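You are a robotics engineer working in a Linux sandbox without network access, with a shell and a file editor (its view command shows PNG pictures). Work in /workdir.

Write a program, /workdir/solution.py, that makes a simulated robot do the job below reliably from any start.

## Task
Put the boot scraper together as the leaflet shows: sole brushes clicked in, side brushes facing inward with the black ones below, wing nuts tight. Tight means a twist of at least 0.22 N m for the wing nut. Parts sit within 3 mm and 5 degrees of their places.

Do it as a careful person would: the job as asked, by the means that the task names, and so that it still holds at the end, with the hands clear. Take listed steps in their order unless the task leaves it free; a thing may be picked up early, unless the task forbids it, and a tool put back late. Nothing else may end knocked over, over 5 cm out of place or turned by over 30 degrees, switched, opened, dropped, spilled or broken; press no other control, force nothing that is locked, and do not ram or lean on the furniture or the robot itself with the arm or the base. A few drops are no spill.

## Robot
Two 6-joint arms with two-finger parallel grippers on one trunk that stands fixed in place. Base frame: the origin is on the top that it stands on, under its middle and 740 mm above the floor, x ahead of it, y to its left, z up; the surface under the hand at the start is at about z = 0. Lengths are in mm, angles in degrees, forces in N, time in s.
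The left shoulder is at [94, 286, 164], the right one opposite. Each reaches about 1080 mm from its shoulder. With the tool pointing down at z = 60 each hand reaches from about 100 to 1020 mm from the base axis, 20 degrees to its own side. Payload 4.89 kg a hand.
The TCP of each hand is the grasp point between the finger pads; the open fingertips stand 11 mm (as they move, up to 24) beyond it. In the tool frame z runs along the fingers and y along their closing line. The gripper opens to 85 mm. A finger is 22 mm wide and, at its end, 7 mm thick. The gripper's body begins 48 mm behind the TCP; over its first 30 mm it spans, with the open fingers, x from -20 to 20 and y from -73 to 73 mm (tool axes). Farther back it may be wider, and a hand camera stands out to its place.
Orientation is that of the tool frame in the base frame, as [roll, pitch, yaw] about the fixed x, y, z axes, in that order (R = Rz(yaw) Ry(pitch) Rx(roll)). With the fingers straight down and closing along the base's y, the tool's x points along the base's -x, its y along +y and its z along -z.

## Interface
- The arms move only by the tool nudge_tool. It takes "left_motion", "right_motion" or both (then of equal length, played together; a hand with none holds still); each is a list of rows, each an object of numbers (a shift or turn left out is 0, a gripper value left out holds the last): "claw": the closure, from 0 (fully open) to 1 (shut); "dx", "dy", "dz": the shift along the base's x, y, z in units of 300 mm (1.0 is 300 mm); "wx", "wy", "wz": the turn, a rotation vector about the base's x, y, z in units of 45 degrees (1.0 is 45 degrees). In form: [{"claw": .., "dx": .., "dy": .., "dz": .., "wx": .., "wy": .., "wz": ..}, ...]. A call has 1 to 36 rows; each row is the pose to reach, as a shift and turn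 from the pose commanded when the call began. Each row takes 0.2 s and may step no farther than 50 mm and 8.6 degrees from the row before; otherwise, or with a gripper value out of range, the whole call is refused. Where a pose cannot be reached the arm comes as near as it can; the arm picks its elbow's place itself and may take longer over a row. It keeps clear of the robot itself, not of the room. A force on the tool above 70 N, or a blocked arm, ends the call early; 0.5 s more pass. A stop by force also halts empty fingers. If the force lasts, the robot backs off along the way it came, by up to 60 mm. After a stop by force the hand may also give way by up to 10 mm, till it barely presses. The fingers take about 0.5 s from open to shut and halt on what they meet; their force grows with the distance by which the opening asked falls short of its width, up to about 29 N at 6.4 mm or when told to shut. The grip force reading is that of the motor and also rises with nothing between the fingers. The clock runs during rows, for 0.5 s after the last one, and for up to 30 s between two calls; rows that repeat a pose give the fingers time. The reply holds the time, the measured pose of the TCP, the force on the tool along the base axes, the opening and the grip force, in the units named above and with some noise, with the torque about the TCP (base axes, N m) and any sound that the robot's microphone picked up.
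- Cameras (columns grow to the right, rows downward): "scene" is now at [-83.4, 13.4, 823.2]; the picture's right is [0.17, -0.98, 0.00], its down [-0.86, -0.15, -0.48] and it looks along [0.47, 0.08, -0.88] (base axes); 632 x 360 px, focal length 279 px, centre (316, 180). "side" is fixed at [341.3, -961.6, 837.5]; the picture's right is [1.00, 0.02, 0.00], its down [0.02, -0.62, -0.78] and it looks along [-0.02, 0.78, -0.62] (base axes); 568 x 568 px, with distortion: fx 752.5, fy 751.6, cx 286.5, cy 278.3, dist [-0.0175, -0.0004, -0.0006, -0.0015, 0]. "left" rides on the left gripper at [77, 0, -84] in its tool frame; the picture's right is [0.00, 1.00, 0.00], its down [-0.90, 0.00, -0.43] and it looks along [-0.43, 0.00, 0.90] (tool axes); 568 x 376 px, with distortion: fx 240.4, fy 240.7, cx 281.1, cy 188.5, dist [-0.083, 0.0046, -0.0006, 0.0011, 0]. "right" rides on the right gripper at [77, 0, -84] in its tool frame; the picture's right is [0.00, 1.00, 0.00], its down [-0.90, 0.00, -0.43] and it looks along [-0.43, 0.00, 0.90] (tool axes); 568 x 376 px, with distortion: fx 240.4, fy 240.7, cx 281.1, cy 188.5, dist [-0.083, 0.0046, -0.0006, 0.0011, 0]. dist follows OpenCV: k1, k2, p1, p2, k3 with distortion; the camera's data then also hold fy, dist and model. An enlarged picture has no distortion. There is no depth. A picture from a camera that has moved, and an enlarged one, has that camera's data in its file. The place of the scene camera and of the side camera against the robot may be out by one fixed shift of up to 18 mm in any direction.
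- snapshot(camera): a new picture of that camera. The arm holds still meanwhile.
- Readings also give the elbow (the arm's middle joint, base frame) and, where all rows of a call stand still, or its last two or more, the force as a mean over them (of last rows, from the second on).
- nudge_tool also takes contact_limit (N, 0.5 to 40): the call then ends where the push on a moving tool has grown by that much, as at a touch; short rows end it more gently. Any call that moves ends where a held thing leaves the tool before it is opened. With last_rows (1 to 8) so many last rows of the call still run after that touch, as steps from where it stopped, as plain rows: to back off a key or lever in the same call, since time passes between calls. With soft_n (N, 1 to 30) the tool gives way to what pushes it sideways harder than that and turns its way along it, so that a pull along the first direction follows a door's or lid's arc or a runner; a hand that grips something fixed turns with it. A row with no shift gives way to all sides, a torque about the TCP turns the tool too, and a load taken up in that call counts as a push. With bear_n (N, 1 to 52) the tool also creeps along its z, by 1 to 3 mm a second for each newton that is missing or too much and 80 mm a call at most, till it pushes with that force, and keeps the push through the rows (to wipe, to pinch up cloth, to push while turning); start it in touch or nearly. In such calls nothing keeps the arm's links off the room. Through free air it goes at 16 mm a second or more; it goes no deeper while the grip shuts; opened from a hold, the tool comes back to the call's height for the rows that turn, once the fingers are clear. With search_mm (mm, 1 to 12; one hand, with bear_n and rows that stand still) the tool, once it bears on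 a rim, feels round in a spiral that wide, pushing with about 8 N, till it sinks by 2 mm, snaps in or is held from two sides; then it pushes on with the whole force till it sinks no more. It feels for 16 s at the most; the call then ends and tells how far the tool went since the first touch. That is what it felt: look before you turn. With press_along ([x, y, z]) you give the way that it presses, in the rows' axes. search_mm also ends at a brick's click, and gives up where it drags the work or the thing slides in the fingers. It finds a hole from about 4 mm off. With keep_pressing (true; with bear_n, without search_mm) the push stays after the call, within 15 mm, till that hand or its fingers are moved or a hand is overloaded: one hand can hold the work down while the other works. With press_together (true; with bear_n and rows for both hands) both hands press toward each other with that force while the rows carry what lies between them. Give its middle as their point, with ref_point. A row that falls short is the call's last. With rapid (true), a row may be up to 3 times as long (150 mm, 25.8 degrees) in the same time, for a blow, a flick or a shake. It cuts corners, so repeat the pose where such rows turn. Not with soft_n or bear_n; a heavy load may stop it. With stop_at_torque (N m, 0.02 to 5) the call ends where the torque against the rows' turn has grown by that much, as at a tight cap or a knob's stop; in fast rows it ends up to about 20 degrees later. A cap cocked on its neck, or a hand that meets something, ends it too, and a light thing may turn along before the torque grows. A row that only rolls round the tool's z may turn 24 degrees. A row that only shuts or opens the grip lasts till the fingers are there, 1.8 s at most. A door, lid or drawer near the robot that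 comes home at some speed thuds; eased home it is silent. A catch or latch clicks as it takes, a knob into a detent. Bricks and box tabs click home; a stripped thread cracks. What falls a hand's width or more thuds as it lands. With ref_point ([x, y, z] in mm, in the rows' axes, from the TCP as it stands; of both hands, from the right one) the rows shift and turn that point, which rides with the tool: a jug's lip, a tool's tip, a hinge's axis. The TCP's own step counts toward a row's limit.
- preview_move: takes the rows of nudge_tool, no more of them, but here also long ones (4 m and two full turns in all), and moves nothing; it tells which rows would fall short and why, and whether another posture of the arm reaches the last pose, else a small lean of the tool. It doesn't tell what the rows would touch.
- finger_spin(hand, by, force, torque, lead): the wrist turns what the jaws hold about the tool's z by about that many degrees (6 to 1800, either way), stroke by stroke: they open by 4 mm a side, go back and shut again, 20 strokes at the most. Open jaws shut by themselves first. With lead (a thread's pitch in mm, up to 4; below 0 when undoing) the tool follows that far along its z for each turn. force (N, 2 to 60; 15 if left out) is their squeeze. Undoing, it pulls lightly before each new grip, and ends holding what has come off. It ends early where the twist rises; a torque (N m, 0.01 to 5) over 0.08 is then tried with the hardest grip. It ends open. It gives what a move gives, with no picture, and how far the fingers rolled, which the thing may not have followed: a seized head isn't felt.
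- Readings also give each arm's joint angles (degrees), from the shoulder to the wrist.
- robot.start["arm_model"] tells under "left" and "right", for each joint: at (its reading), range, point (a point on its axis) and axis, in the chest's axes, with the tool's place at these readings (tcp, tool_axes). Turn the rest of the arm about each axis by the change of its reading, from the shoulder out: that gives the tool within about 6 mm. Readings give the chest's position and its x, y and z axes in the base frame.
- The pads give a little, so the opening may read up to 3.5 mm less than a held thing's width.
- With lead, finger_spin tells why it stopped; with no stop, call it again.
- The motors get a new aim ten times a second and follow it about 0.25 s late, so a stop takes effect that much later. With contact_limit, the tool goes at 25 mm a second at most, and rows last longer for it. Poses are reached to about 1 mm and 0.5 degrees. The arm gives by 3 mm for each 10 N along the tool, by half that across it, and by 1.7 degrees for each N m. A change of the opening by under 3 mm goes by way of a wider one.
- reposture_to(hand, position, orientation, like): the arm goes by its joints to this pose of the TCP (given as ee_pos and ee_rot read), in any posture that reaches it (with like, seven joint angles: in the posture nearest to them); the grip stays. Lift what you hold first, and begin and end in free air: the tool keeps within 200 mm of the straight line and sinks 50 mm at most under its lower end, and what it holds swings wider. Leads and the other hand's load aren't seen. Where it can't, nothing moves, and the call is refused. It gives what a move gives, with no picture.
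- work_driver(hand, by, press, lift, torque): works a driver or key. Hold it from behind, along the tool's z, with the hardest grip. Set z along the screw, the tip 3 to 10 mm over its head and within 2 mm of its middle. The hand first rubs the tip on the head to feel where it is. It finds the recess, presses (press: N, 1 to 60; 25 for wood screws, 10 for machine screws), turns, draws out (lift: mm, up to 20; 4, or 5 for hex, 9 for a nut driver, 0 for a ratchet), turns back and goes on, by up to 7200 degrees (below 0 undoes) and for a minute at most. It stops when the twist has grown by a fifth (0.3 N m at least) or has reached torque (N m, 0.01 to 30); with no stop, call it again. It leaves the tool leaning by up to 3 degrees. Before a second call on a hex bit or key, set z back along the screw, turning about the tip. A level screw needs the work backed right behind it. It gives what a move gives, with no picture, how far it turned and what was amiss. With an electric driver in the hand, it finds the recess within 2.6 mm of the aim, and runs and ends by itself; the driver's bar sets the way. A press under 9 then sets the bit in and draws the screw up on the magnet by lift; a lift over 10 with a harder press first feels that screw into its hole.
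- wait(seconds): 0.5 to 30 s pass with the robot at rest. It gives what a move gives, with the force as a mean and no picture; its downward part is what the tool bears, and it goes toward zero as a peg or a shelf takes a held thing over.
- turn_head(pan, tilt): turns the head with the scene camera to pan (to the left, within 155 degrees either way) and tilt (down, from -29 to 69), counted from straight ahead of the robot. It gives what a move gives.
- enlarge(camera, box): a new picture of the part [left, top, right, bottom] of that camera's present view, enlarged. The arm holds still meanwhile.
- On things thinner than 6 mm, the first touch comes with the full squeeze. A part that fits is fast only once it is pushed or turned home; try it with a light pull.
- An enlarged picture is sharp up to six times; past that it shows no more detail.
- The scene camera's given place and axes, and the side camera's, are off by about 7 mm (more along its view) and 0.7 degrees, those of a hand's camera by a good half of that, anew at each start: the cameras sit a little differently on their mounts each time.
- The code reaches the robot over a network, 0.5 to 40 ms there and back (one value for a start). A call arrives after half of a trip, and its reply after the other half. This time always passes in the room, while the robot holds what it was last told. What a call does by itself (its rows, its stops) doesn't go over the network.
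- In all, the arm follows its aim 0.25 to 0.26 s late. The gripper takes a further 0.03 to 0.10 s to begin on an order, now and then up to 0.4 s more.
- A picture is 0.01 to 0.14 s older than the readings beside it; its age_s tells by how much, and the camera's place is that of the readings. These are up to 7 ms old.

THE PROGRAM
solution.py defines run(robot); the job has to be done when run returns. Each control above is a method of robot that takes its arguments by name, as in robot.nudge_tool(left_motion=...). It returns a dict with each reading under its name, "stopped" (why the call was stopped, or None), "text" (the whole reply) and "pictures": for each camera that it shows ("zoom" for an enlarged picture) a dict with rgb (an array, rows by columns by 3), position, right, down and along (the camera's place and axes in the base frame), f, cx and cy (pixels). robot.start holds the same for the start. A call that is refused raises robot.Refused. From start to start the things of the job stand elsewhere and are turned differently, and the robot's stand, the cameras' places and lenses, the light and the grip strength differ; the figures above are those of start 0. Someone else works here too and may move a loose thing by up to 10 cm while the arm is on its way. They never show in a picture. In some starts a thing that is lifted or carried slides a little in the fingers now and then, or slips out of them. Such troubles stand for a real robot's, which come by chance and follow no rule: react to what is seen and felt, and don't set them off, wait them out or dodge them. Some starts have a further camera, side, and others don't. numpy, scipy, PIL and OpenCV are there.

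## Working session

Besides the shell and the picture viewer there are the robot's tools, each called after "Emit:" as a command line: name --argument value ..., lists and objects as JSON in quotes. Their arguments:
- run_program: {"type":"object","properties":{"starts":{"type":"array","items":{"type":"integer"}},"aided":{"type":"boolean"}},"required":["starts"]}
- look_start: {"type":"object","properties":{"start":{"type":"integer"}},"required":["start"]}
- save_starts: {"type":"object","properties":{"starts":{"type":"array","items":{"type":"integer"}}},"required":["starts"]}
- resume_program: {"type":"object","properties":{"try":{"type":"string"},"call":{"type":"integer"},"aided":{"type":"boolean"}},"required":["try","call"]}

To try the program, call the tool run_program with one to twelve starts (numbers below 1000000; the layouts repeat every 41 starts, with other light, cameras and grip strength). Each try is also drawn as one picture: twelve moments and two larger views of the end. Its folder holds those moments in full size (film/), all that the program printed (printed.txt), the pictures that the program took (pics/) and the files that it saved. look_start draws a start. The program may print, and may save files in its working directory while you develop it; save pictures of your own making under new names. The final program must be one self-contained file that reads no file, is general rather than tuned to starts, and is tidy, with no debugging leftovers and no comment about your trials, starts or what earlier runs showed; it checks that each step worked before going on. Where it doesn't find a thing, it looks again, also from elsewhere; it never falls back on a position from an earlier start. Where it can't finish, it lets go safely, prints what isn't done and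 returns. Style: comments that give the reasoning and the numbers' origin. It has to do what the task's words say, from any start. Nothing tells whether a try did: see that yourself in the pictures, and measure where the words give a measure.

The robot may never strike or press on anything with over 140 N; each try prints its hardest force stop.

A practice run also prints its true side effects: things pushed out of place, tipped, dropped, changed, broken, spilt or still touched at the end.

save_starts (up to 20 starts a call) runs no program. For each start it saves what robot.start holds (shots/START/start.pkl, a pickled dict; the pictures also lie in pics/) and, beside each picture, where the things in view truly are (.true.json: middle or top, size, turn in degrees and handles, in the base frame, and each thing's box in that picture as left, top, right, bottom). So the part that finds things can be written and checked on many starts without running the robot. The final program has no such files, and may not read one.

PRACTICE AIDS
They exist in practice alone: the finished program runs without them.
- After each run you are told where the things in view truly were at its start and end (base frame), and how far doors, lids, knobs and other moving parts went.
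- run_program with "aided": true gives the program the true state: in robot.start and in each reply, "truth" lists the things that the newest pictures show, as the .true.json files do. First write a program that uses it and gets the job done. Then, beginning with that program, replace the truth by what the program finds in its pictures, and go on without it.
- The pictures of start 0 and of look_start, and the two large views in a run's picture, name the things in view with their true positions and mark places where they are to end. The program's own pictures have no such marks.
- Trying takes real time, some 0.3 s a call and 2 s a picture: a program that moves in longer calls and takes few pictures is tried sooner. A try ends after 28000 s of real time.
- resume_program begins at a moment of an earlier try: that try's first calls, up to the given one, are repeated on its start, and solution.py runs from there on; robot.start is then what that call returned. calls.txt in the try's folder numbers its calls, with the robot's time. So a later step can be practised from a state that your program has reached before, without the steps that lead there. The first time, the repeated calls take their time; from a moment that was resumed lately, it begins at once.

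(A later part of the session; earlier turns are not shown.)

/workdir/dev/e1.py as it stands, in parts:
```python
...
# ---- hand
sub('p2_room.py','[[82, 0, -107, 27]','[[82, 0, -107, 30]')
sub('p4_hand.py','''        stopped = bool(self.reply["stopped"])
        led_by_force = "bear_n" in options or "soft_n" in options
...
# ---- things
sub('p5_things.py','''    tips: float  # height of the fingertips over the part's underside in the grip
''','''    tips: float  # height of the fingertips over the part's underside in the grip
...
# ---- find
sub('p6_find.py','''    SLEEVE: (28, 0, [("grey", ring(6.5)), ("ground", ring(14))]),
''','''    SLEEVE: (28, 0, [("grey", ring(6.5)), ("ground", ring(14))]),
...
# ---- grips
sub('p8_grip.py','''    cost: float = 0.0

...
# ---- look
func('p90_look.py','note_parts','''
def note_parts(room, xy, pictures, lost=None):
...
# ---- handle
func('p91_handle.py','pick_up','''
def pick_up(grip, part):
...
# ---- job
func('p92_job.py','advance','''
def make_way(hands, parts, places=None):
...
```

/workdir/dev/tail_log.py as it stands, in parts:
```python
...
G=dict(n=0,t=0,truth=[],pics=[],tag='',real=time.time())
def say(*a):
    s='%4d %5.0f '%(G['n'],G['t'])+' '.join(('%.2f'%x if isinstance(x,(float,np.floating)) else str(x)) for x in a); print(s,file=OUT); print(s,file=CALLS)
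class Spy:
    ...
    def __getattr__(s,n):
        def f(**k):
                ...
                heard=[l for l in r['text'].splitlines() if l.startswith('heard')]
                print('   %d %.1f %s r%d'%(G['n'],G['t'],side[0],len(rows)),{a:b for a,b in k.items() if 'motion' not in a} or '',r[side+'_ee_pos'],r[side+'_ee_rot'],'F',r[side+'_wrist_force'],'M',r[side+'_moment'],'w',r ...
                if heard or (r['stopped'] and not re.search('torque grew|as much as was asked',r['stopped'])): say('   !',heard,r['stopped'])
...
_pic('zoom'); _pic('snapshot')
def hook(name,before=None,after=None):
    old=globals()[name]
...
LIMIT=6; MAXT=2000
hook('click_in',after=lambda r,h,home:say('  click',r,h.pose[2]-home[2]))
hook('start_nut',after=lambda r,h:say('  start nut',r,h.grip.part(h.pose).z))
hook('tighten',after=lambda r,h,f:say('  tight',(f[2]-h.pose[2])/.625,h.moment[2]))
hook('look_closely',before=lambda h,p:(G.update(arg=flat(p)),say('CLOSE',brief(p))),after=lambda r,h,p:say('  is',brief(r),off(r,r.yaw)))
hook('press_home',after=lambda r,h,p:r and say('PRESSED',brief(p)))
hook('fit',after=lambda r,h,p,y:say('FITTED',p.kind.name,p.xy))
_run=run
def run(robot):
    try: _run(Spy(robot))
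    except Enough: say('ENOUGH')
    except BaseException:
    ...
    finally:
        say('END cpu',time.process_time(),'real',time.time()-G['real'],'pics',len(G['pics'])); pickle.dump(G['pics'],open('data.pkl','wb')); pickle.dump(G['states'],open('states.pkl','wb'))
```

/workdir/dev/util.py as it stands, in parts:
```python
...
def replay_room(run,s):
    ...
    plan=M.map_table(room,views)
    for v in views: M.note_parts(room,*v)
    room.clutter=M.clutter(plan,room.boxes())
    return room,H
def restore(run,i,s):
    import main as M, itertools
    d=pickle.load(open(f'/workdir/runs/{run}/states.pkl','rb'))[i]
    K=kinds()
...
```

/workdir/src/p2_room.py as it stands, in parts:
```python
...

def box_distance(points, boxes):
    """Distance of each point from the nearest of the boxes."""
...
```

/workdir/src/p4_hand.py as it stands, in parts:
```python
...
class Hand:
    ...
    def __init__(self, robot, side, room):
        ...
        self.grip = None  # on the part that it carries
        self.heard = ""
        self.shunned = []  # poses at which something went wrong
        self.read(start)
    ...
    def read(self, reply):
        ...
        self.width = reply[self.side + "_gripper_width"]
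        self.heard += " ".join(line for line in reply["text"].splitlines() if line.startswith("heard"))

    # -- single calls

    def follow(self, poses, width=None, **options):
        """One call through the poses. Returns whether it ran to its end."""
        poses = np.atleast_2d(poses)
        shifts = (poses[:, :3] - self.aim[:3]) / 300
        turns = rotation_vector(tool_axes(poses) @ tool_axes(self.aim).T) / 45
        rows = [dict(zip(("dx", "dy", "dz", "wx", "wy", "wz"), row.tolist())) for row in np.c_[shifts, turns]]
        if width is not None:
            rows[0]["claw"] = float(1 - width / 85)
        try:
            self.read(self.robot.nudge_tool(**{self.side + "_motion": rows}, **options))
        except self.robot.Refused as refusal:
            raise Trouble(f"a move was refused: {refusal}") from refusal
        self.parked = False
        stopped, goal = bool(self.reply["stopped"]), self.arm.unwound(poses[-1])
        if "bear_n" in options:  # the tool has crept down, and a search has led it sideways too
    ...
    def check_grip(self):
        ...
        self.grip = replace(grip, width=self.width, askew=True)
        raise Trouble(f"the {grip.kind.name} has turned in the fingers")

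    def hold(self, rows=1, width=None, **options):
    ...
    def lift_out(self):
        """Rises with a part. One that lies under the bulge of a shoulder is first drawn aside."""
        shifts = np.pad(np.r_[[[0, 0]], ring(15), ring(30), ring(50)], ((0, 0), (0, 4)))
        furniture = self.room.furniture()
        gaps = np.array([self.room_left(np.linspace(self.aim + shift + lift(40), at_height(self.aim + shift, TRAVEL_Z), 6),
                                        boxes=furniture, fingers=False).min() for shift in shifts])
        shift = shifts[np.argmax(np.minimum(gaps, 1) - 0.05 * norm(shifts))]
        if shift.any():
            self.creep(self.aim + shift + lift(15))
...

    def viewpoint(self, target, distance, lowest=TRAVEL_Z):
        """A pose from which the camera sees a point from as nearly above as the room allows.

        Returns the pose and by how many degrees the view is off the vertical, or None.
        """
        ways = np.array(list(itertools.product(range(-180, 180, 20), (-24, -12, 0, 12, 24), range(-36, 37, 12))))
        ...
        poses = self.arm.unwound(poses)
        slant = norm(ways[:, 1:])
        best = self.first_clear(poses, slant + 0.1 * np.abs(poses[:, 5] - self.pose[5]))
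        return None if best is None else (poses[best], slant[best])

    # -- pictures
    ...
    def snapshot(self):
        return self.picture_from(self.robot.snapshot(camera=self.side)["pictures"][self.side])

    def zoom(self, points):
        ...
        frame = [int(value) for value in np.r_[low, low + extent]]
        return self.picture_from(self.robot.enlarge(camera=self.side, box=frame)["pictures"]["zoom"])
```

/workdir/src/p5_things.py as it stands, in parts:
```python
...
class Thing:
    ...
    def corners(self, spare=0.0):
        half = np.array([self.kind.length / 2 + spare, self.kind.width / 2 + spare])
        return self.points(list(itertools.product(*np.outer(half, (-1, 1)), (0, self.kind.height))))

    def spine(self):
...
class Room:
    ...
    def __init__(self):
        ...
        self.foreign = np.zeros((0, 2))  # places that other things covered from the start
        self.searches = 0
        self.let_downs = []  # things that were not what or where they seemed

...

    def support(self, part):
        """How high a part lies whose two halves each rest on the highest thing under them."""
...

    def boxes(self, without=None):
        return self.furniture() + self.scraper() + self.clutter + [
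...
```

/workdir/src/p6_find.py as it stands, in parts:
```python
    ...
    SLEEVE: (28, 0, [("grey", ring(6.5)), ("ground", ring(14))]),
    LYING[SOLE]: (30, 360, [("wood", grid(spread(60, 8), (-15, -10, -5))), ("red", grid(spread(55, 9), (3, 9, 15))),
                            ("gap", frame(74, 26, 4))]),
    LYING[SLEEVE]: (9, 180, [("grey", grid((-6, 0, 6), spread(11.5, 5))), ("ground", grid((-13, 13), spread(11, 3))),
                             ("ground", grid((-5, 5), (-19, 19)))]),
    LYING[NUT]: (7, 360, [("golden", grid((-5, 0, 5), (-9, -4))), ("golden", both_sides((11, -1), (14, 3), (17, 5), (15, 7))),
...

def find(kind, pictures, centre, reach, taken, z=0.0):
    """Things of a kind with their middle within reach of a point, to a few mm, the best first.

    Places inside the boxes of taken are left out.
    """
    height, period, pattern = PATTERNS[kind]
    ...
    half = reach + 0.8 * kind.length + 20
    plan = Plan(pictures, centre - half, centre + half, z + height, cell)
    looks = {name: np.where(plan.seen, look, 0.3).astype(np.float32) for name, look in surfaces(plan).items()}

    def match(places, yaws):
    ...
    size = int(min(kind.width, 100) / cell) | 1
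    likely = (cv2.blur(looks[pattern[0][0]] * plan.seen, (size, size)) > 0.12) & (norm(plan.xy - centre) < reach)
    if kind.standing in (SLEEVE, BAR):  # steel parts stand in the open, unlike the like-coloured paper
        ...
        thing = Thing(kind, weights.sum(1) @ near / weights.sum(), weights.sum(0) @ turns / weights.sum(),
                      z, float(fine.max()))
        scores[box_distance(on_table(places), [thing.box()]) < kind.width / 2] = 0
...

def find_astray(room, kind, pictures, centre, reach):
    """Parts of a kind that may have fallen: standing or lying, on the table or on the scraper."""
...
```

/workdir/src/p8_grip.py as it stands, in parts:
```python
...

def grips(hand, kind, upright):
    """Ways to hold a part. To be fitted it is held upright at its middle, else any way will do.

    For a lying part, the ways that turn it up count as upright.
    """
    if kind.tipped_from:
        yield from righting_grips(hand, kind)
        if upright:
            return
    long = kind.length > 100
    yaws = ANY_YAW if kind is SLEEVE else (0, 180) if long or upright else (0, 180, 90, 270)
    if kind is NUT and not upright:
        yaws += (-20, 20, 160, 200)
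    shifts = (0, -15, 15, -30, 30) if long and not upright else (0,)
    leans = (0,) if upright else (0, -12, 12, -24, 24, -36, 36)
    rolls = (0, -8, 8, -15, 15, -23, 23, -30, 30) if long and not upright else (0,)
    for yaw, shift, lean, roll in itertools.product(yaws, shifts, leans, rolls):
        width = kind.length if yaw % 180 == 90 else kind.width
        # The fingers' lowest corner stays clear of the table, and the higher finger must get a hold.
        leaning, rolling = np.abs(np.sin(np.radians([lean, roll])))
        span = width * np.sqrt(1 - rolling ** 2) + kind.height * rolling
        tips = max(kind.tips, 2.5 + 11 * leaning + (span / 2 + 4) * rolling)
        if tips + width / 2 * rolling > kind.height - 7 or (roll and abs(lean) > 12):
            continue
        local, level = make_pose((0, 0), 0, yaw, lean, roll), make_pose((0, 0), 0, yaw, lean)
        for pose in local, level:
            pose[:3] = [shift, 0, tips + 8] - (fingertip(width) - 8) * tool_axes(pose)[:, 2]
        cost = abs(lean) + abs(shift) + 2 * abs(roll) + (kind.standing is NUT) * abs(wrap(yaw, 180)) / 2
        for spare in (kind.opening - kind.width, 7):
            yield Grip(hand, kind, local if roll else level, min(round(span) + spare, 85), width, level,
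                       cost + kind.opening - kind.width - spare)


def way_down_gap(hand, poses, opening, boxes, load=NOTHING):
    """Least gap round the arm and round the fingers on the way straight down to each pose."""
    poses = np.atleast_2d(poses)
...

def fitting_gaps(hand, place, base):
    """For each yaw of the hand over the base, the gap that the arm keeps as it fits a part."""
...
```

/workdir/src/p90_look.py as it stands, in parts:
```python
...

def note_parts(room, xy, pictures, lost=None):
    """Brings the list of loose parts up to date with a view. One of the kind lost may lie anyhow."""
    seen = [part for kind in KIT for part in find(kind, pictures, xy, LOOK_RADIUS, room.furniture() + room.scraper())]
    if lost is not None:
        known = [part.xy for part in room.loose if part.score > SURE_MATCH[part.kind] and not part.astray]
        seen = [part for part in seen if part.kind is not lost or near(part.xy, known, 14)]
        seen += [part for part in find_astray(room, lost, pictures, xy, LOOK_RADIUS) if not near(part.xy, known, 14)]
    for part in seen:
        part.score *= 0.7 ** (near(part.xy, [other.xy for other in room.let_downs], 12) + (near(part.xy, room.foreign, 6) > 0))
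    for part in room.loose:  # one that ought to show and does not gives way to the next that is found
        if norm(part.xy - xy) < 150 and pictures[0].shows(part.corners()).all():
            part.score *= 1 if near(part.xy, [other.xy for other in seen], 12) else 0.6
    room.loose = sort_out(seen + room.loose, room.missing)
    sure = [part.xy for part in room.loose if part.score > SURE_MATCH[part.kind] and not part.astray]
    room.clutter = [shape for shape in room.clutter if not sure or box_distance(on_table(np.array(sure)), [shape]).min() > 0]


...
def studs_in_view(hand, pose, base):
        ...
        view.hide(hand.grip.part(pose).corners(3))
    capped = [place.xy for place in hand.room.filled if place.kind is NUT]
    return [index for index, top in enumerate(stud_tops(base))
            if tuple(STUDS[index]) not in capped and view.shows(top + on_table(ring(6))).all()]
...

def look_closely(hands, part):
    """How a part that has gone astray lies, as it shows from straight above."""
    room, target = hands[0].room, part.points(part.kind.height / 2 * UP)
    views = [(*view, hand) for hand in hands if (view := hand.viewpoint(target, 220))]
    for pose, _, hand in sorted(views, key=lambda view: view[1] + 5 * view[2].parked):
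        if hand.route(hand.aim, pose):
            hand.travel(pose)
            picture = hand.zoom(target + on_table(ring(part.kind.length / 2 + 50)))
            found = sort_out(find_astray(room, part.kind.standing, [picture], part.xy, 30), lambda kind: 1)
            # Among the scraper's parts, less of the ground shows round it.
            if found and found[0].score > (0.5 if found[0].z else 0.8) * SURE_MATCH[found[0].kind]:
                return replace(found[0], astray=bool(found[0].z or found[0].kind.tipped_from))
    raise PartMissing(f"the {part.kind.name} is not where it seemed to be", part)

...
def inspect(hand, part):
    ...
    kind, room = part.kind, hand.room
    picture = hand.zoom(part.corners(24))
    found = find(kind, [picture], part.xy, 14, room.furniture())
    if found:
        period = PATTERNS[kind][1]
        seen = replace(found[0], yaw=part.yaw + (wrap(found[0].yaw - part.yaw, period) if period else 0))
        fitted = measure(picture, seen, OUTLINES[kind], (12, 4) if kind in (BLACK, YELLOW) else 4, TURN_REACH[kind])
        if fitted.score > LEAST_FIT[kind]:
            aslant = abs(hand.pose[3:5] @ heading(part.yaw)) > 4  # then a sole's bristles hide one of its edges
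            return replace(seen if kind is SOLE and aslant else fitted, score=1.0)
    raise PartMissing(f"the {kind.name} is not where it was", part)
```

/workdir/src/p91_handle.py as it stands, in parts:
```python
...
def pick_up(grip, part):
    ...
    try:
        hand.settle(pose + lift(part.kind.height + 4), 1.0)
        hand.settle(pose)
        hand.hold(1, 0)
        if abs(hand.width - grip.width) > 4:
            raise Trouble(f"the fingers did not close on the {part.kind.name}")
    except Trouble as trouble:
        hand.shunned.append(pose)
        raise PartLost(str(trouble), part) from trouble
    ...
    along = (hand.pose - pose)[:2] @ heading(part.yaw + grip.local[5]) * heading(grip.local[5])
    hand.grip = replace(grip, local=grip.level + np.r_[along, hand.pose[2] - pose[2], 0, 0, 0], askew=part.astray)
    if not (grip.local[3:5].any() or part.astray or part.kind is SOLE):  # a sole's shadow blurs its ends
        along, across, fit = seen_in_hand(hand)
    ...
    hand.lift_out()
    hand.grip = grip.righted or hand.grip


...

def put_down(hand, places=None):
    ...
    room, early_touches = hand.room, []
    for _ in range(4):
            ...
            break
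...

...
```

```bash
cd /workdir; cp -r src src_022; cd dev; cat > e2.py <<'E'
from ed import *
# ---- pictures: things hide what is lower than they are
f='p3_picture.py'
sub(f,'''self.hidden = np.zeros(self.rgb.shape[:2], np.uint8)  # where the robot is in the way''',
 '''self.hidden = np.zeros(self.rgb.shape[:2], np.uint8)  # up to which height each pixel is blocked''')
sub(f,'''        return inside & (self.hidden[np.clip(row, 0, rows - 1), np.clip(column, 0, columns - 1)] == 0)
''','''        hidden = self.hidden[np.clip(row, 0, rows - 1), np.clip(column, 0, columns - 1)]
        return inside & (hidden <= np.maximum(points[..., 2], 0))
''')
sub(f,"cv2.resize(hit.any(-1).astype(np.uint8), (columns, rows))","255 * cv2.resize(hit.any(-1).astype(np.uint8), (columns, rows))")
sub(f,'''    def hide(self, corners):
        cv2.fillConvexPoly(self.hidden, cv2.convexHull(self.project(corners).astype(np.int32)), 1)
''','''    def hide(self, corners, below=255):
        outline = cv2.convexHull(self.project(corners).astype(np.int32))
        self.hidden = np.maximum(self.hidden, cv2.fillConvexPoly(np.zeros_like(self.hidden), outline, int(below)))
''')
sub('p2_room.py','''def box_distance(''','''def box_corners(shape, spare=0.0):
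    x, y, cos, sin, half_length, half_width, top = shape[:7]
    local = itertools.product(*np.outer([half_length + spare, half_width + spare], (-1, 1)), (0, top))
    return [x, y, 0] + np.array(list(local)) @ [[cos, sin, 0], [-sin, cos, 0], [0, 0, 1]]


def box_distance(''')
# ---- hand
f='p4_hand.py'
sub(f,'''        self.heard = ""
''','')
sub(f,'''        self.heard += " ".join(line for line in reply["text"].splitlines() if line.startswith("heard"))
''','''        self.room.listen(reply)
''')
sub(f,'''        raise Trouble(f"the {grip.kind.name} has turned in the fingers")
''','''        if not grip.askew:
            raise Trouble(f"the {grip.kind.name} has turned in the fingers")
''')
sub(f,'''        """Rises with a part. One that lies under the bulge of a shoulder is first drawn aside."""
''','''        """Rises with a part. One that lies under the bulge of a shoulder is first drawn aside."""
        if self.grip.askew and not self.creep(self.aim + lift(8), 12):
            part = self.grip.part(self.pose)
            self.shunned.append(self.pose)
            self.let_go()
            raise PartLost(f"what the fingers hold does not come up like a {part.kind.name}", part)
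''')
sub(f,'''    def viewpoint(self, target, distance, lowest=TRAVEL_Z):
        """A pose from which the camera sees a point from as nearly above as the room allows.

        Returns the pose and by how many degrees the view is off the vertical, or None.
        """''','''    def viewpoint(self, target, distance, lowest=TRAVEL_Z, slant=(0, 0)):
        """A pose from which the camera sees a point from above, slanting by so many degrees toward x and y.

        Returns the pose that the room allows and by how many degrees it is off that view, or None.
        """''')
sub(f,'''        slant = norm(ways[:, 1:])
        best = self.first_clear(poses, slant + 0.1 * np.abs(poses[:, 5] - self.pose[5]))
        return None if best is None else (poses[best], slant[best])
''','''        rays = from_tool(poses, CAMERA_AT[None])[:, 0] - target
        off = norm(np.degrees(rays[:, :2] / norm(rays)[:, None]) - slant)
        best = self.first_clear(poses, off + 0.1 * np.abs(poses[:, 5] - self.pose[5]))
        return None if best is None else (poses[best], off[best])
''')
sub(f,'''        return self.picture_from(self.robot.snapshot(camera=self.side)["pictures"][self.side])
''','''        return self.picture_from(self.ask(self.robot.snapshot, camera=self.side)["pictures"][self.side])
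''')
sub(f,"self.picture_from(self.robot.enlarge(camera=self.side, box=frame)[","self.picture_from(self.ask(self.robot.enlarge, camera=self.side, box=frame)[")
sub(f,'''        try:
            self.read(self.robot.nudge_tool(**{self.side + "_motion": rows}, **options))
        except self.robot.Refused as refusal:
            raise Trouble(f"a move was refused: {refusal}") from refusal
''','''        self.read(self.ask(self.robot.nudge_tool, **{self.side + "_motion": rows}, **options))
''')
sub(f,'''        self.room.listen(reply)
''','')
sub(f,'''    # -- single calls

''','''    # -- single calls

    def ask(self, control, **arguments):
        try:
            reply = control(**arguments)
        except self.robot.Refused as refusal:
            raise Trouble(f"a call was refused: {refusal}") from refusal
        self.room.heard += " ".join(line for line in reply.get("text", "").splitlines() if line.startswith("heard"))
        return reply

''')
# ---- things
f='p5_things.py'
sub(f,'''        half = np.array([self.kind.length / 2 + spare, self.kind.width / 2 + spare])
        return self.points(list(itertools.product(*np.outer(half, (-1, 1)), (0, self.kind.height))))
''','''        return np.maximum(box_corners(self.box(), spare), [-np.inf, -np.inf, self.z])
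''')
sub(f,'''        self.searches = 0
''','''        self.heard = ""  # since the sole brushes were last known to be clicked in
        self.searches = 0
''')
s=open(f).read(); a=s.index('    def support('); b=s.index('    def boxes('); open(f,'w').write(s[:a]+'''    def trust(self, part):
        """The score of a part that is seen, less at a place that has fooled the eye or may do so."""
        doubts = near(part.xy, [other.xy for other in self.let_downs], 12) + (near(part.xy, self.foreign, 6) > 0)
        return replace(part, score=part.score * 0.7 ** doubts)

'''+s[b:])
# ---- find
f='p6_find.py'
sub(f,'''[("wood", grid(spread(60, 8), (-15, -10, -5))), ("red", grid(spread(55, 9), (3, 9, 15))),''','''[("red", grid(spread(55, 9), (3, 9, 15))), ("wood", grid(spread(60, 8), (-15, -10, -5))),''')
sub(f,'''LYING[SLEEVE]: (9, 180, [("grey", grid((-6, 0, 6), spread(11.5, 5))), ("ground", grid((-13, 13), spread(11, 3))),
                             ("ground", grid((-5, 5), (-19, 19)))]),''','''LYING[SLEEVE]: (12, 180, [("grey", grid((-3.5, 0, 3.5), spread(12, 7))), ("filled", grid((-7, 7), spread(11, 3))),
                              ("ground", grid((-13, 13), spread(11, 3))), ("ground", grid((-4, 4), (-18, 18)))]),''')
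sub(f,'''def find(kind, pictures, centre, reach, taken, z=0.0):
    """Things of a kind with their middle within reach of a point, to a few mm, the best first.

    Places inside the boxes of taken are left out.
    """''','''def find(kind, pictures, centre, reach, taken, z=0.0, astray=False):
    """Things of a kind with their middle within reach of a point, to a few mm, the best first.

    Places inside the boxes of taken are left out. A thing astray may have anything else round it,
    and all pictures that see a place have a say in how it looks.
    """''')
sub(f,'''    plan = Plan(pictures, centre - half, centre + half, z + height, cell)
    looks = {name: np.where(plan.seen, look, 0.3).astype(np.float32) for name, look in surfaces(plan).items()}
''','''    plans = [Plan(some, centre - half, centre + half, z + height, cell) for some in (zip(pictures) if astray else [pictures])]
    plan, views, votes = plans[0], sum(plan.seen for plan in plans), [(surfaces(plan), plan.seen) for plan in plans]
    looks = {name: (sum(look[name] * seen for look, seen in votes) / np.maximum(views, 1) + 0.3 * (views == 0)).astype(np.float32)
             for name in votes[0][0]}
    own = looks[pattern[0][0]]
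    if astray:
        looks["ground"], looks["gap"] = 1 - own, 1 - 0.6 * own
''')
sub(f,"cv2.blur(looks[pattern[0][0]] * plan.seen, (size, size))","cv2.blur(own * (views > 0), (size, size))")
sub(f,'''z, float(fine.max()))''','''z, float(fine.max()), astray)''')
func(f,'find_astray','''
def find_astray(room, kind, pictures, centre, reach, levels=(0,)):
    """Parts of a kind that may stand or lie, the best first. Views from several sides agree on their level."""
    pictures = [copy.copy(picture) for picture in pictures]
    others = [part for part in room.loose if part.score > SURE_MATCH[part.kind] and not part.astray]
    alike = [part.box() for part in others if part.kind is kind] + [
        place.on(room.base).box(kind.length if kind is NUT else None) for place in room.filled if place.kind is kind]
    for picture in pictures:
        for shape in room.scraper() + [part.box() for part in others]:
            picture.hide(box_corners(shape, 1), shape[6] - 8)
        for shape in alike:
            picture.hide(box_corners(shape, 3))
    found = [room.trust(part) for variant in {kind, LYING.get(kind, kind)} for z in levels
             for part in find(variant, pictures, centre, reach, room.furniture(), z, astray=True)]
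    best = sort_out(found, lambda kind: 3)
    for part in best:  # the middle of the levels that fit about as well
        same = [other for other in found if other.kind is part.kind and norm(other.xy - part.xy) < kind.width / 2]
        weights = np.maximum([other.score - 0.9 * part.score for other in same], 0)
        middle = np.average([np.r_[other.xy, other.z] for other in same], 0, weights)
        part.xy, part.z = middle[:2], middle[2] * (middle[2] > 5)
    return best
''')
sub('p0_head.py','import itertools','import copy\nimport itertools')
# ---- grips
f='p8_grip.py'
func(f,'grips','''
def grips(hand, kind, upright):
    """Ways to hold a part. To be fitted it is held upright at its middle, else any way will do.

    For a lying part, the ways that turn it up count as upright.
    """
    if kind.tipped_from:
        yield from righting_grips(hand, kind)
    leans, heights = (0, -12, 12, -24, 24, -36, 36, 48), (kind.tips, kind.height - 9)
    if upright:
        ways = [(yaw, 0, 0, 0, kind.tips) for yaw in (ANY_YAW if kind is SLEEVE else (0, 180)) if not kind.tipped_from]
    elif kind.length > 100:
        shifts = (0, -15, 15, -30, 30, 10 - kind.length / 2, kind.length / 2 - 10)
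        ways = itertools.product((0, 180), shifts, leans, (0, -8, 8, -15, 15, -23, 23, -30, 30), heights)
    else:
        ways = itertools.product(ANY_YAW, (0,), leans, (0,), heights)
    for yaw, shift, lean, roll, height in ways:
        # Unless it is round, the part turns till two of its sides lie against the pads.
        squared = yaw if kind is SLEEVE else 90 * round(yaw / 90)
        width = kind.length if squared % 180 == 90 else kind.width
        # The fingers' lowest corner stays clear of the table, and the higher finger must get a hold.
        leaning, rolling, turning = np.abs(np.sin(np.radians([lean, roll, yaw - squared])))
        span = width * np.sqrt(1 - rolling ** 2) + kind.height * rolling + kind.length * turning / 2
        tips = max(height, 2.5 + 11 * leaning + (span / 2 + 4) * rolling)
        if tips + width / 2 * rolling > kind.height - 6 or (roll and abs(lean) > 12):
            continue
        local, level = make_pose((0, 0), 0, yaw, lean, roll), make_pose((0, 0), 0, squared, lean)
        for pose in local, level:
            pose[:3] = [shift, 0, tips + 8] - (fingertip(width) - 8) * tool_axes(pose)[:, 2]
        cost = abs(lean) + abs(shift) + 2 * abs(roll) + abs(yaw - squared) + 45 * (kind is NUT and width > kind.width)
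        askew = bool(roll or abs(yaw - squared) > 15 or abs(shift) > 30 or height > kind.tips)
        for spare in (kind.opening - kind.width, 7):
            yield Grip(hand, kind, local, min(round(span) + spare, 85), width, level,
                       cost + 60 * (height > kind.tips) + kind.opening - kind.width - spare, askew)
''')
# ---- looking
f='p90_look.py'
func(f,'note_parts','''
def note_parts(room, xy, pictures, lost=None):
    """Brings the list of loose parts up to date with a view. One of the kind lost may lie anyhow."""
    seen = [room.trust(part) for kind in KIT
            for part in find(kind, pictures, xy, LOOK_RADIUS, room.furniture() + room.scraper())]
    if lost is not None:
        known = [part.xy for part in room.loose if part.score > SURE_MATCH[part.kind] and not part.astray]
        seen = [replace(part, astray=part.kind is lost and not near(part.xy, known, 14)) for part in seen]
        seen += [replace(part, score=0.9 * part.score) for part in find_astray(room, lost, pictures[:1], xy, LOOK_RADIUS)]
    for part in room.loose:  # one that ought to show and does not gives way to the next that is found
        if norm(part.xy - xy) < 150 and pictures[0].shows(part.corners()).all():
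            part.score *= 1 if near(part.xy, [other.xy for other in seen], 12) else 0.6
    room.loose = sort_out(seen + room.loose, room.missing)
    sure = [part.xy for part in room.loose if part.score > SURE_MATCH[part.kind] and not part.astray]
    room.clutter = [shape for shape in room.clutter if not sure or box_distance(on_table(np.array(sure)), [shape]).min() > 0]
''')
sub(f,'''    capped = [place.xy for place in hand.room.filled if place.kind is NUT]
''','''    for part in hand.room.loose:
        if part.z + part.kind.height > STUD_TOP - 10:
            view.hide(part.corners(3))
    capped = [place.xy for place in hand.room.filled if place.kind is NUT]
''')
func(f,'search','''
def look_round(hands, kind, xy, reach):
    """Parts of a kind near a point, however they lie, as they show from above and from three sides."""
    room, pictures = hands[0].room, []
    on_scraper = box_distance(on_table(xy), room.scraper()) < reach
    target = np.r_[xy, 40.0 if on_scraper else 15.0]
    for slant in [(0, 0), *ring(24, 3)]:
        views = [(*view, hand) for hand in hands if (view := hand.viewpoint(target, 210 + reach, slant=slant))]
        for pose, _, hand in sorted(views, key=lambda view: view[1] + 8 * view[2].parked):
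            if hand.route(hand.aim, pose):
                hand.travel(pose)
                pictures.append(hand.zoom(target + on_table(ring(reach + kind.length / 2 + 25))))
                break
    found = find_astray(room, kind, pictures, xy, reach, range(0, 103 if on_scraper else 43, 6)) if pictures else []
    return [part for part in found if part.score > 0.55 * SURE_MATCH[part.kind]]


def search(hands, kind, around=None):
    """Looks until all loose parts of a kind are known: round a point, on the scraper, and then everywhere."""
    room = hands[0].room

    def all_known():
        trusted = [part for part in room.loose if part.kind.standing is kind and part.score > 0.7 * SURE_MATCH[part.kind]]
        return len(trusted) >= room.missing(kind)

    for xy, reach in ((around, 120), (room.base.xy, 170)):
        if xy is not None:
            room.loose = sort_out(look_round(hands, kind, xy, reach) + room.loose, room.missing)
            if all_known():
                return
    room.searches += 1
    for view in looks(hands, stations(room, 50 * heading(110 * room.searches))):
        note_parts(room, *view, kind)
        if all_known():
            return
''')
func(f,'look_closely','''
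def look_closely(hands, part):
    """How a part that has gone astray lies. It is astray no more if it stands on the table."""
    seen = part
    for _ in range(3):
        before, found = seen, look_round(hands, part.kind.standing, seen.xy, 45)
        if not found:
            break
        seen = found[0]
        if norm(seen.xy - before.xy) < 30:
            return replace(seen, astray=bool(seen.z or seen.kind.tipped_from or seen.score < 0.9 * SURE_MATCH[seen.kind]))
    raise PartMissing(f"the {part.kind.name} is not where it seemed to be", part)
''')
sub(f,'''    picture = hand.zoom(part.corners(24))
    found = find(kind, [picture], part.xy, 14, room.furniture())
    if found:
        period = PATTERNS[kind][1]
        seen = replace(found[0], yaw=part.yaw + (wrap(found[0].yaw - part.yaw, period) if period else 0))
        fitted = measure(picture, seen, OUTLINES[kind], (12, 4) if kind in (BLACK, YELLOW) else 4, TURN_REACH[kind])
        if fitted.score > LEAST_FIT[kind]:
            aslant = abs(hand.pose[3:5] @ heading(part.yaw)) > 4  # then a sole's bristles hide one of its edges
            return replace(seen if kind is SOLE and aslant else fitted, score=1.0)
''','''    period, seen = PATTERNS[kind][1], part
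    for _ in range(3):  # a part far off the picture's middle may reach beyond its border
        before, picture = seen, hand.zoom(seen.corners(24))
        found = find(kind, [picture], seen.xy, 14, room.furniture())
        if not found:
            break
        seen = replace(found[0], yaw=part.yaw + (wrap(found[0].yaw - part.yaw, period) if period else 0))
        if norm(seen.xy - before.xy) < 12:
            fitted = measure(picture, seen, OUTLINES[kind], (12, 4) if kind in (BLACK, YELLOW) else 4, TURN_REACH[kind])
            if fitted.score < LEAST_FIT[kind]:
                break
            aslant = abs(hand.pose[3:5] @ heading(part.yaw)) > 4  # then a sole's bristles hide one of its edges
            return replace(seen if kind is SOLE and aslant else fitted, score=1.0)
''')
# ---- handling
f='p91_handle.py'
sub(f,'''    try:
        hand.settle(pose + lift(part.kind.height + 4), 1.0)
        hand.settle(pose)
        hand.hold(1, 0)
        if abs(hand.width - grip.width) > 4:
            raise Trouble(f"the fingers did not close on the {part.kind.name}")
''','''    askew = grip.askew or part.astray
    try:
        hand.settle(pose + lift(part.kind.height + 4), 1.0)
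        if not part.astray:
            hand.settle(pose)
        elif not hand.creep(pose, 4):  # what it lies on is in the way; the tips go deeper as they shut
            hand.follow(hand.pose + lift(1 + fingertip(grip.width) - fingertip(grip.opening)))
        hand.hold(1, 0)
        if hand.width < 4 or (abs(hand.width - grip.width) > 4 and not askew):
            raise Trouble(f"the fingers did not close on the {part.kind.name}")
''')
sub(f,'''    hand.grip = replace(grip, local=grip.level + np.r_[along, hand.pose[2] - pose[2], 0, 0, 0], askew=part.astray)
    if not (grip.local[3:5].any() or part.astray or part.kind is SOLE):''','''    hand.grip = replace(grip, local=grip.level + np.r_[along, hand.pose[2] - pose[2], 0, 0, 0], width=hand.width, askew=askew)
    if not (grip.local[3:5].any() or askew or part.kind is SOLE):''')
sub(f,'''    hand.grip = grip.righted or hand.grip
''','''    if grip.righted:
        hand.grip = replace(grip.righted, width=hand.width)
''')
func(f,'put_down','''
def put_down(hand, places=None):
    """Puts the carried part on the table, where it can be taken up well for one of the places."""
    room = hand.room
    for _ in range(3):
        spot = best_spot(hand.grip, places) or best_spot(hand.grip, None)
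        if spot is None:
            break
        pose = hand.grip.pose(spot)
        hand.travel(at_height(pose, TRAVEL_Z))
        if hand.creep(pose + lift(15), 4):
            hand.follow([pose + lift(height) for height in np.arange(14, -40, -1.5)], contact_limit=3)
        if hand.pose[2] < pose[2] + (45 if hand.grip.askew else 14):  # one held askew may hang low
            hand.sink(pose[2] + 2, 5)
            room.loose.append(replace(spot, score=1.0, astray=hand.grip.askew))
            hand.let_go()
            hand.line(hand.aim - np.r_[20 * tool_axes(hand.aim)[:, 2], 0, 0, 0], step=3)  # a finger may be under it
            hand.rise()
            return
        room.clutter.append(spot.box())
        hand.grip = replace(hand.grip, askew=True)
        hand.rise()
    raise Trouble(f"there is no room to put the {hand.grip.kind.name} down")
''')
sub(f,'''def pull_base(hands):''','''def shove(hands, part):
    """Pushes a part with shut fingers to where a grip gets at it. Tells if there was such a way."""
    room = hands[0].room
    for hand, start, end, goal in shoves(hands, part):
        if hand.route(hand.aim, at_height(start, TRAVEL_Z)):
            hand.travel(at_height(start, TRAVEL_Z), 0)
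            hand.shunned.append(start)
            if not hand.creep(start, 4):
                hand.follow(hand.pose + lift(2))
            hand.creep(at_height(end, hand.aim[2]), 8)
            room.exchange(part, replace(goal, xy=goal.xy + (hand.pose - end)[:2], astray=True))
            hand.line(hand.pose + 5 * (start - end) / stride(start - end))
            hand.rise()
            return True
    return False


def pull_base(hands):''')
sub(f,'''    hand.heard = ""
    for force in (2, 5, 10, 16):
        hand.hold(6, bear_n=force)
        if force >= 10 and hand.heard.rfind("snap") > hand.heard.rfind("pop"):
            return hand.pose[2] < home[2] + 12  # it may hang lower than it did
    return False
''','''    room, before = hand.room, hand.room.heard
    for force in (2, 5, 10, 16):
        hand.hold(6, bear_n=force)
        heard = room.heard[len(before):]
        if force >= 10 and heard.rfind("snap") > heard.rfind("pop"):
            room.heard = before
            return True
    return False
''')
sub(f,"def click_in(hand, home):","def click_in(hand):")
sub(f,"click_in(hand, home)","click_in(hand)")
sub(f,'''    nut = hand.grip.part(hand.pose)
    hand.follow([hand.grip.pose(replace(nut, yaw=nut.yaw - 22.5 * i)) for i in range(1, 9)], bear_n=3, stop_at_torque=0.3)
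''','''    nut = hand.grip.part(hand.pose)
    hand.follow([hand.grip.pose(replace(nut, yaw=nut.yaw - turn)) for turn in np.linspace(0, 178, 24)],
                bear_n=3, stop_at_torque=0.3)
''')
func(f,'press_home','''
def press_on(hands, place):
    """Presses on the part at a place with the fingertips. Tells if it then has its height."""
    room, kind = hands[0].room, place.kind
    gap, hand, yaw = max(((gap, hand, yaw) for hand in hands for yaw, gap in fitting_gaps(hand, place, room.base).items()
                          if (yaw - place.yaws[0]) % 180 == 90 * (kind is SOLE) or kind is SLEEVE), key=lambda way: way[0])
    width = 11 if kind is SLEEVE else 0  # astride the stud
    middle = [0, -13.5 * (kind in (BLACK, YELLOW)), kind.height + fingertip(width)]  # between a side brush's holes

    def on_top():
        top = place.on(room.base).points(middle)
        return hand.arm.unwound(make_pose(top, top[2], room.base.yaw + yaw))

    locate_base(hand, at_height(on_top(), TRAVEL_Z))
    hand.travel(at_height(on_top(), TRAVEL_Z), width)
    if hand.creep(at_height(on_top(), STUD_TOP + 55), 3):
        hand.correct(at_height(on_top(), STUD_TOP + 55), 1.0)
        hand.creep(on_top() + lift(8), 3)
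    if hand.sink(on_top()[2] - 6, 4) < 12 and kind is SOLE:
        hand.hold(6, bear_n=18)
        hand.hold(3, bear_n=4)
    above = hand.pose[2] - on_top()[2]
    hand.rise()
    return abs(above) < (1.5 if kind is SOLE else 3)


def press_home(hands, part):
    """If a part has fallen onto an empty place of its own, presses it home. Tells if that worked."""
    room = hands[0].room
    for place in room.empty_places():
        turn = np.abs(wrap(room.base.yaw + np.array(place.yaws) - part.yaw)).min()
        if place.kind is part.kind is not NUT and norm(place.on(room.base).xy - part.xy) < 7 and turn < 8:
            if press_on(hands, place):
                room.exchange(part)
                room.filled.append(place)
                return True
    return False


def reseat_soles(hands):
    """Presses the sole brushes in again after one has been heard to pop out."""
    room = hands[0].room
    for place in [place for place in room.filled if place.kind is SOLE]:
        if not press_on(hands, place):
            room.filled.remove(place)
            room.loose.append(replace(place.on(room.base), score=1.0, astray=True))
    room.heard = ""
''')
sub('p8_grip.py','''def fitting_gaps(''','''def shoves(hands, part):
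    """Ways to push a part to where a grip gets at it: hand, first and last pose, and the part there."""
    kind, boxes = part.kind, hands[0].room.boxes(without=part)
    walls = [shape for shape in boxes if shape[6] > part.z + 8]
    shapes = np.array([make_pose((0, 0), 0, yaw, lean, roll) for yaw, lean, roll in
                       itertools.product(range(0, 360, 30), (0, -20, 20, 40), (0, -20, 20))])
    fingers = from_tool(shapes, finger_points(0).reshape(-1, 3))
    shapes[:, 2] = part.z + min(kind.height / 3, 5) - fingers[..., 2].min(1)
    low = fingers[..., 2] < fingers[..., 2].min(1, keepdims=True) + kind.height  # where they can meet the part
    for distance, angle in itertools.product((30, 60, 100), range(0, 360, 90 if kind.length > 100 else 45)):
        way = heading(part.yaw + angle)
        track = [replace(part, xy=part.xy + share * distance * way) for share in np.linspace(0, 1, 6)]
        gaps = box_distance([on_table(there.spine()[:, :2]) for there in track], walls).min(1)
        if gaps.min() < min(gaps[0], kind.width / 2) - 2:
            continue
        behind = (part.corners()[:, :2] @ way).min() - part.xy @ way - (fingers[..., :2] @ way).max(1, where=low, initial=-99)
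        touching = shapes + np.pad(part.xy + np.outer(behind, way), ((0, 0), (0, 4)))
        options = []
        for hand in hands:
            poses = hand.arm.unwound([touching + np.r_[length * way, 0, 0, 0, 0] for length in (-6, distance / 2, distance)])
            gaps = np.min([way_down_gap(hand, some, 0, boxes) for some in poses], 0)
            options += [(tightness(gap) + norm(start[3:5]), hand, start, end)
                        for gap, start, end in zip(gaps, poses[0], poses[-1]) if gap >= GRIP_GAP]
        if options and any(clear_grips(hand, track[-1], upright=False) for hand in hands):
            yield *min(options, key=lambda option: option[0])[1:], track[-1]


def fitting_gaps(''')
# ---- job
f='p92_job.py'
func(f,'make_way','''
def make_way(hands, parts, places=None):
    """Moves one of the parts to a better spot, or else something that lies in the way of that."""
    room, shapes = hands[0].room, [part.box() for part in parts]
    neighbours = [other for other in room.loose if all(other is not part for part in parts)
                  and box_distance(other.spine(), shapes).min() < 70]
    if set_aside(hands, parts, places) or any(shove(hands, part) for part in parts) or set_aside(hands, neighbours):
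        return
    # What is only guessed to be in the way is left to the sense of touch next time.
    room.clutter = [shape for shape in room.clutter if box_distance([part.points(UP) for part in parts], [shape]).min() > 30]
    for hand in hands:
        hand.shunned = []
    raise PartLost(f"no {parts[0].kind.name} can be got at", parts[0])
''')
sub(f,'''    elif out_of_reach(''','''    elif "pop" in room.heard:
        reseat_soles(hands)
    elif out_of_reach(''')
func(f,'free_hands','''
def free_hands(hands):
    """Gets both hands empty and into free air."""
    for hand in hands:
        if hand.grip is not None:
            hand.grip = replace(hand.grip, askew=True)
            if hand.aim[2] < TRAVEL_Z - 10:
                hand.lift_out()
            put_down(hand)
        elif hand.aim[2] < TRAVEL_Z - 5:
            hand.let_go()
            hand.rise()
''')
func(f,'assemble','''
def assemble(hands):
    """Goes through the leaflet's steps. A sole brush that has been knocked out is put in again first."""
    room, trouble, tries = hands[0].room, None, 0
    while room.empty_places():
        empty = next(empty for step in STEPS if (empty := [place for place in step if place not in room.filled]))
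        done, tries = len(room.filled), tries + 1
        if tries > MOST_TRIES:
            raise Trouble(f"too many tries for the {empty[0].kind.name}")
        try:
            if trouble is not None:
                recover(hands, trouble)
            trouble = None
            advance(hands, empty)
        except Trouble as newest:
            print(f"{newest}; trying again")
            trouble = newest
        if len(room.filled) > done:
            tries = 0
''')
sub(f,'''# ---------------------------------------------------------------- the job
''','''# ---------------------------------------------------------------- the job

MOST_TRIES = 25  # steps in a row that fit no part

''')
E
python e2.py; ./build.sh; python -c "import main"; sed -i 's/p.hidden=np.unpackbits(d\[.hidden.\])\[:p.rgb.shape\[0\]\*p.rgb.shape\[1\]\].reshape(p.rgb.shape\[:2\])/&*255/' util.py; grep -n "unpackbits" util.py
cat > t28.py <<'E'
from util import *; import main as M, time, itertools,sys
np.set_printoptions(precision=0,suppress=True,linewidth=200)
for s,k in ((1,M.SLEEVE),(0,M.NUT),(6,M.NUT),(11,M.NUT),(9,M.YELLOW)):
    room,H,d=restore('022_start%d'%s,-1,s)
    part=[p for p in room.loose if p.kind.standing is k][0]
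    room.clutter=[c for c in room.clutter if c[6]==42]
    t0=time.time(); G=sorted([g for h in H for g in M.clear_grips(h,part,False)[:1]],key=lambda g:g.cost); t1=time.time()
    S=next(M.shoves(H,part),None)
    print(s,k.name,part.xy,[(g.hand.side,round(g.cost),g.local) for g in G[:1]],'%.1fs'%(t1-t0),'| shove',S and (S[0].side,S[1],S[3].xy),'%.1fs'%(time.time()-t1))
E
python t28.py
```

```text
45:    p.hidden=np.unpackbits(d['hidden'])[:p.rgb.shape[0]*p.rgb.shape[1]].reshape(p.rgb.shape[:2])*255Traceback (most recent call last):
  File "/workdir/dev/t28.py", line 8, in <module>
    S=next(M.shoves(H,part),None)
  File "/workdir/dev/main.py", line 1312, in shoves
    poses = hand.arm.unwound([touching + np.r_[length * way, 0, 0, 0, 0] for length in (-6, distance / 2, distance)])
  File "/workdir/dev/main.py", line 178, in unwound
    bearing = self.bearing(poses)
  File "/workdir/dev/main.py", line 171, in bearing
    wrist = (poses[..., :3] - self.TOOL * tool_axes(poses)[..., 2] - self.shoulder)[..., :2]
                                          ~~~~~~~~~^^^^^^^
  File "/workdir/dev/main.py", line 92, in tool_axes
    return rotation(tilt) @ about_z(pose[..., 5]) @ TOOL_DOWN
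           ~~~~~~~~^^^^^^
  File "/workdir/dev/main.py", line 46, in rotation
    return Rotation.from_rotvec(vector, degrees=True).as_matrix()
           ~~~~~~~~~~~~~~~~~~~~^^^^^^^^^^^^^^^^^^^^^^
  File "scipy/spatial/transform/_rotation.pyx", line 1280, in scipy.spatial.transform._rotation.Rotation.from_rotvec
ValueError: Expected `rot_vec` to have shape (3,) or (N, 3), got (3, 144, 3)
```

```bash
cd /workdir/dev; python - <<'E'
from ed import *
sub('p8_grip.py',"poses = hand.arm.unwound([touching + np.r_[length * way, 0, 0, 0, 0] for length in (-6, distance / 2, distance)])","poses = [hand.arm.unwound(touching + np.r_[length * way, 0, 0, 0, 0]) for length in (-6, distance / 2, distance)]")
E
./build.sh; python t28.py
cat > t29.py <<'E'
from util import *; import main as M, time, itertools,sys
np.set_printoptions(precision=0,suppress=True,linewidth=200)
rng=np.random.default_rng(int(sys.argv[1]))
for s in map(int,sys.argv[1:]):
    room,H=world(s); room.filled=list(itertools.chain(*M.STEPS[:5])); starts=[p.xy for p in room.loose]; room.loose=[]
    out=[]; n=0; t0=time.time()
    while n<30:
        xy=(room.base.xy+rng.uniform(-190,190,2)) if n%2 else starts[rng.integers(len(starts))]+rng.normal(0,40,2)
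        part=M.Thing(M.LYING[M.NUT] if n%4<2 else M.SLEEVE,xy,rng.uniform(0,360),astray=True)
        if M.box_distance(M.on_table(part.spine()[:,:2]),room.boxes()).min()<10 or min(M.norm(xy-h.arm.shoulder[:2]) for h in H)<80: continue
        n+=1
        if any(M.clear_grips(h,part,False) for h in H): continue
        S=next(M.shoves(H,part),None)
        out.append('%s %s sh%.0f f%.0f b%.0f %s'%(part.kind.name[:3],xy,min(M.norm(xy-h.arm.shoulder[:2]) for h in H),M.box_distance(M.on_table(xy),room.furniture()),M.box_distance(M.on_table(xy),room.scraper()),'shove' if S else 'NONE'))
    print(s,'%.0fs'%(time.time()-t0),' | '.join(out),flush=True)
E
python t29.py 0 1 2 3 4 > /tmp/a1 & python t29.py 5 6 7 8 9 > /tmp/a2; wait; cat /tmp/a1 /tmp/a2
```

```text
1 sleeve [469. 234.] [('left', 0, array([ 0.,  0., 28.,  0.,  0.,  0.]))] 2.2s | shove ('left', array([443., 234.,  29.,   0.,   0.,   0.]), array([499., 234.])) 1.5s
0 wing nut [189. 267.] [] 0.6s | shove None 4.7s
6 wing nut [549. 305.] [('left', 42, array([ -2.,   3.,  27., -10.,  -6., 120.]))] 1.1s | shove ('left', array([510., 277.,  30.,  -0., -20.,  90.]), array([629., 365.])) 4.1s
11 wing nut [ 306. -133.] [('right', -100, array([  0.,  12.,  25., -43.,   0., 270.]))] 2.2s | shove ('left', array([ 300., -172.,   29.,    0.,    0.,   -0.]), array([ 311., -103.])) 1.6s
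9 yellow side brush [252. -19.] [('left', 142, array([-71.,  -2.,  31.,   8., -12., 180.]))] 0.8s | shove ('left', array([350., -16.,  29.,   0.,   0.,  90.]), array([222., -20.])) 2.2s
0 26s 
1 42s win [239. 418.] sh179 f292 b16 NONE | sle [159. 452.] sh104 f294 b55 NONE
2 26s 
3 46s sle [185. 411.] sh125 f346 b23 NONE | win [178. 458.] sh124 f353 b28 NONE | win [194. 430.] sh135 f337 b13 NONE | sle [148. 397.] sh90 f355 b61 NONE
4 26s 
5 27s sle [207. 726.] sh339 f20 b323 NONE
6 24s 
7 34s win [116. 216.] sh212 f172 b33 NONE
8 27s 
9 36s win [153. 289.] sh161 f254 b44 NONE
```

```bash
cd /workdir/dev; python - <<'E'
s=open('tail_log.py').read()
s=s.replace("hook('click_in',after=lambda r,h,home:say('  click',r,h.pose[2]-home[2]))","hook('click_in',after=lambda r,h:say('  click',r,h.grip.part(h.pose).z-13))")
s=s.replace("hook('fit',","""hook('look_round',before=lambda h,k,xy,reach:G.update(arg=np.r_[xy,reach,list(KIT).index(k)],rounds=G.get('rounds',[])+[state(h)]),after=lambda r,h,k,xy,reach:say('  round',xy,reach,[brief(p)+' '+off(p,p.yaw) for p in r[:2]]))
hook('shove',after=lambda r,h,p:say('SHOVE',r,brief(p)))
hook('press_on',after=lambda r,h,p:say('  press',r,p.kind.name,p.xy))
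hook('fit',""")
s=s.replace("after=lambda r,h,p:say('  is',brief(r),off(r,r.yaw)))","after=None)")
s=s.replace("pickle.dump(G['states'],open('states.pkl','wb'))","pickle.dump(G['states'],open('states.pkl','wb')); pickle.dump(G.get('rounds',[]),open('rounds.pkl','wb'))")
s=s.replace("print(s,file=OUT); print(s,file=CALLS)","_print(s,file=OUT); _print(s,file=CALLS)").replace("                print('   %d","                _print('   %d")
s=s.replace("def say(*a):","_print=print\ndef print(*a):\n    if 'trying again' not in a[0]: _print(*a)\ndef say(*a):")
s=s.replace("except Enough: say('ENOUGH')","except Enough: say('ENOUGH'); _print('dev limit')")
open('tail_log.py','w').write(s)
s=open('util.py').read()
s=s.replace("def restore(run,i,s):","def restore(run,i,s,name='states'):").replace("/{run}/states.pkl","/{run}/{name}.pkl")
open('util.py','w').write(s)
E
cat > drop_hooks.py <<'E'

LIMIT=45; MAXT=3300; SEED=1
DONE=set()
def mode_of(hand):
    if 'rng' not in G:
        G['rng']=rng=np.random.default_rng(SEED+int(abs(hand.first_pose[:3]).sum()*10+abs(hand.other.first_pose[:3]).sum()*10))
        M={SOLE:'NABBC',BAR:'NNABBC',SLEEVE:'NNABBC',BLACK:'NNNBBC',YELLOW:'NNNBBC',NUT:'NNABBBC'}
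        G['modes']={(k,i+1):str(rng.choice(list(M[k]))) for k in KIT for i in range(KIT[k])}
    key=hand.grip.kind,hand.room.missing(hand.grip.kind)
    return G['modes'].pop(key,None)
def let_fall(hand,why):
    grip=hand.grip; hand.grip=None
    say('DROP',why,grip.kind.name,hand.pose)
    hand.hold(3,hand.width+8); hand.hold(3,0); hand.grip=grip
    hand.check_grip()
_line_up=line_up
def line_up(hand,place,yaw):
    mode=mode_of(hand); k=place.kind
    if mode=='A':
        for t in (35,-35,25,-25):
            p=hand.aim+np.r_[0,0,0,t*heading(hand.aim[5]),0]
            if hand.room_left(np.linspace(hand.aim,p,8)).min()>10: break
        else: p=hand.aim
        back=hand.aim; hand.line(p); 
        try: let_fall(hand,'A')
        finally: hand.line(back)
    if mode=='B':
        over=at_height(hand.grip.pose(place.on(hand.room.base,yaw)),TRAVEL_Z)
        for i in range(20):
            p=over+np.r_[G['rng'].normal(0,40,2),0,0,0,G['rng'].normal(0,15)]
            if hand.room_left(p)[0]>MARGIN: break
        else: p=over
        hand.travel(p); let_fall(hand,'B')
    home=_line_up(hand,place,yaw)
    if mode=='C':
        hand.line(hand.aim+lift(G['rng'].uniform(5,40)),step=8); let_fall(hand,'C')
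    return home
def tighten(hand,first):
    hand.hold(1,50)
E
cat tail_log.py drop_hooks.py > tail_rescue.py; ./build.sh tail_rescue.py
cat > t30.py <<'E'
from util import *; import main as M, time
np.set_printoptions(precision=0,suppress=True,linewidth=200)
# smoke test of find_astray on single views of the last run
for s,n,k in ((4,248,M.SLEEVE),(4,282,M.SLEEVE),(4,233,M.SLEEVE),(0,114,M.SOLE),(0,231,M.BAR),(0,1094,M.NUT)):
    P=run_pics('022_start%d'%s); p=[p for p in P if p.tag=='look_closely' and p.n<=n][-1]
    S=pickle.load(open('/workdir/runs/022_start%d/states.pkl'%s,'rb')); i=max(j for j,d in enumerate(S) if d['n']<=n)
    room,H,d=restore('022_start%d'%s,i,s); t0=time.time()
    f=M.find_astray(room,k,[p],p.arg.xy,45,range(0,103,6))
    print(s,n,k.name,[(bool(x.kind.tipped_from),x.xy,round(x.z),round(x.score,2)) for x in f],'%.1fs'%(time.time()-t0))
E
python t30.py
```

```text
4 248 sleeve [(False, array([434.,  58.]), 18, 0.61)] 1.1s
4 282 sleeve [(False, array([431.,  57.]), 11, 0.64), (False, array([429.,  64.]), 62, 0.33)] 0.9s
4 233 sleeve [(True, array([245., 228.]), 51, 0.67), (False, array([253., 221.]), 80, 0.38), (False, array([288., 180.]), 81, 0.37)] 1.1s
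0 114 sole brush [(False, array([284., 118.]), 8, 0.91)] 1.6s
0 231 scraper bar [(False, array([184., 124.]), 9, 0.93)] 1.3s
0 1094 wing nut [(True, array([189., 267.]), 6, 1.0)] 1.3s
```

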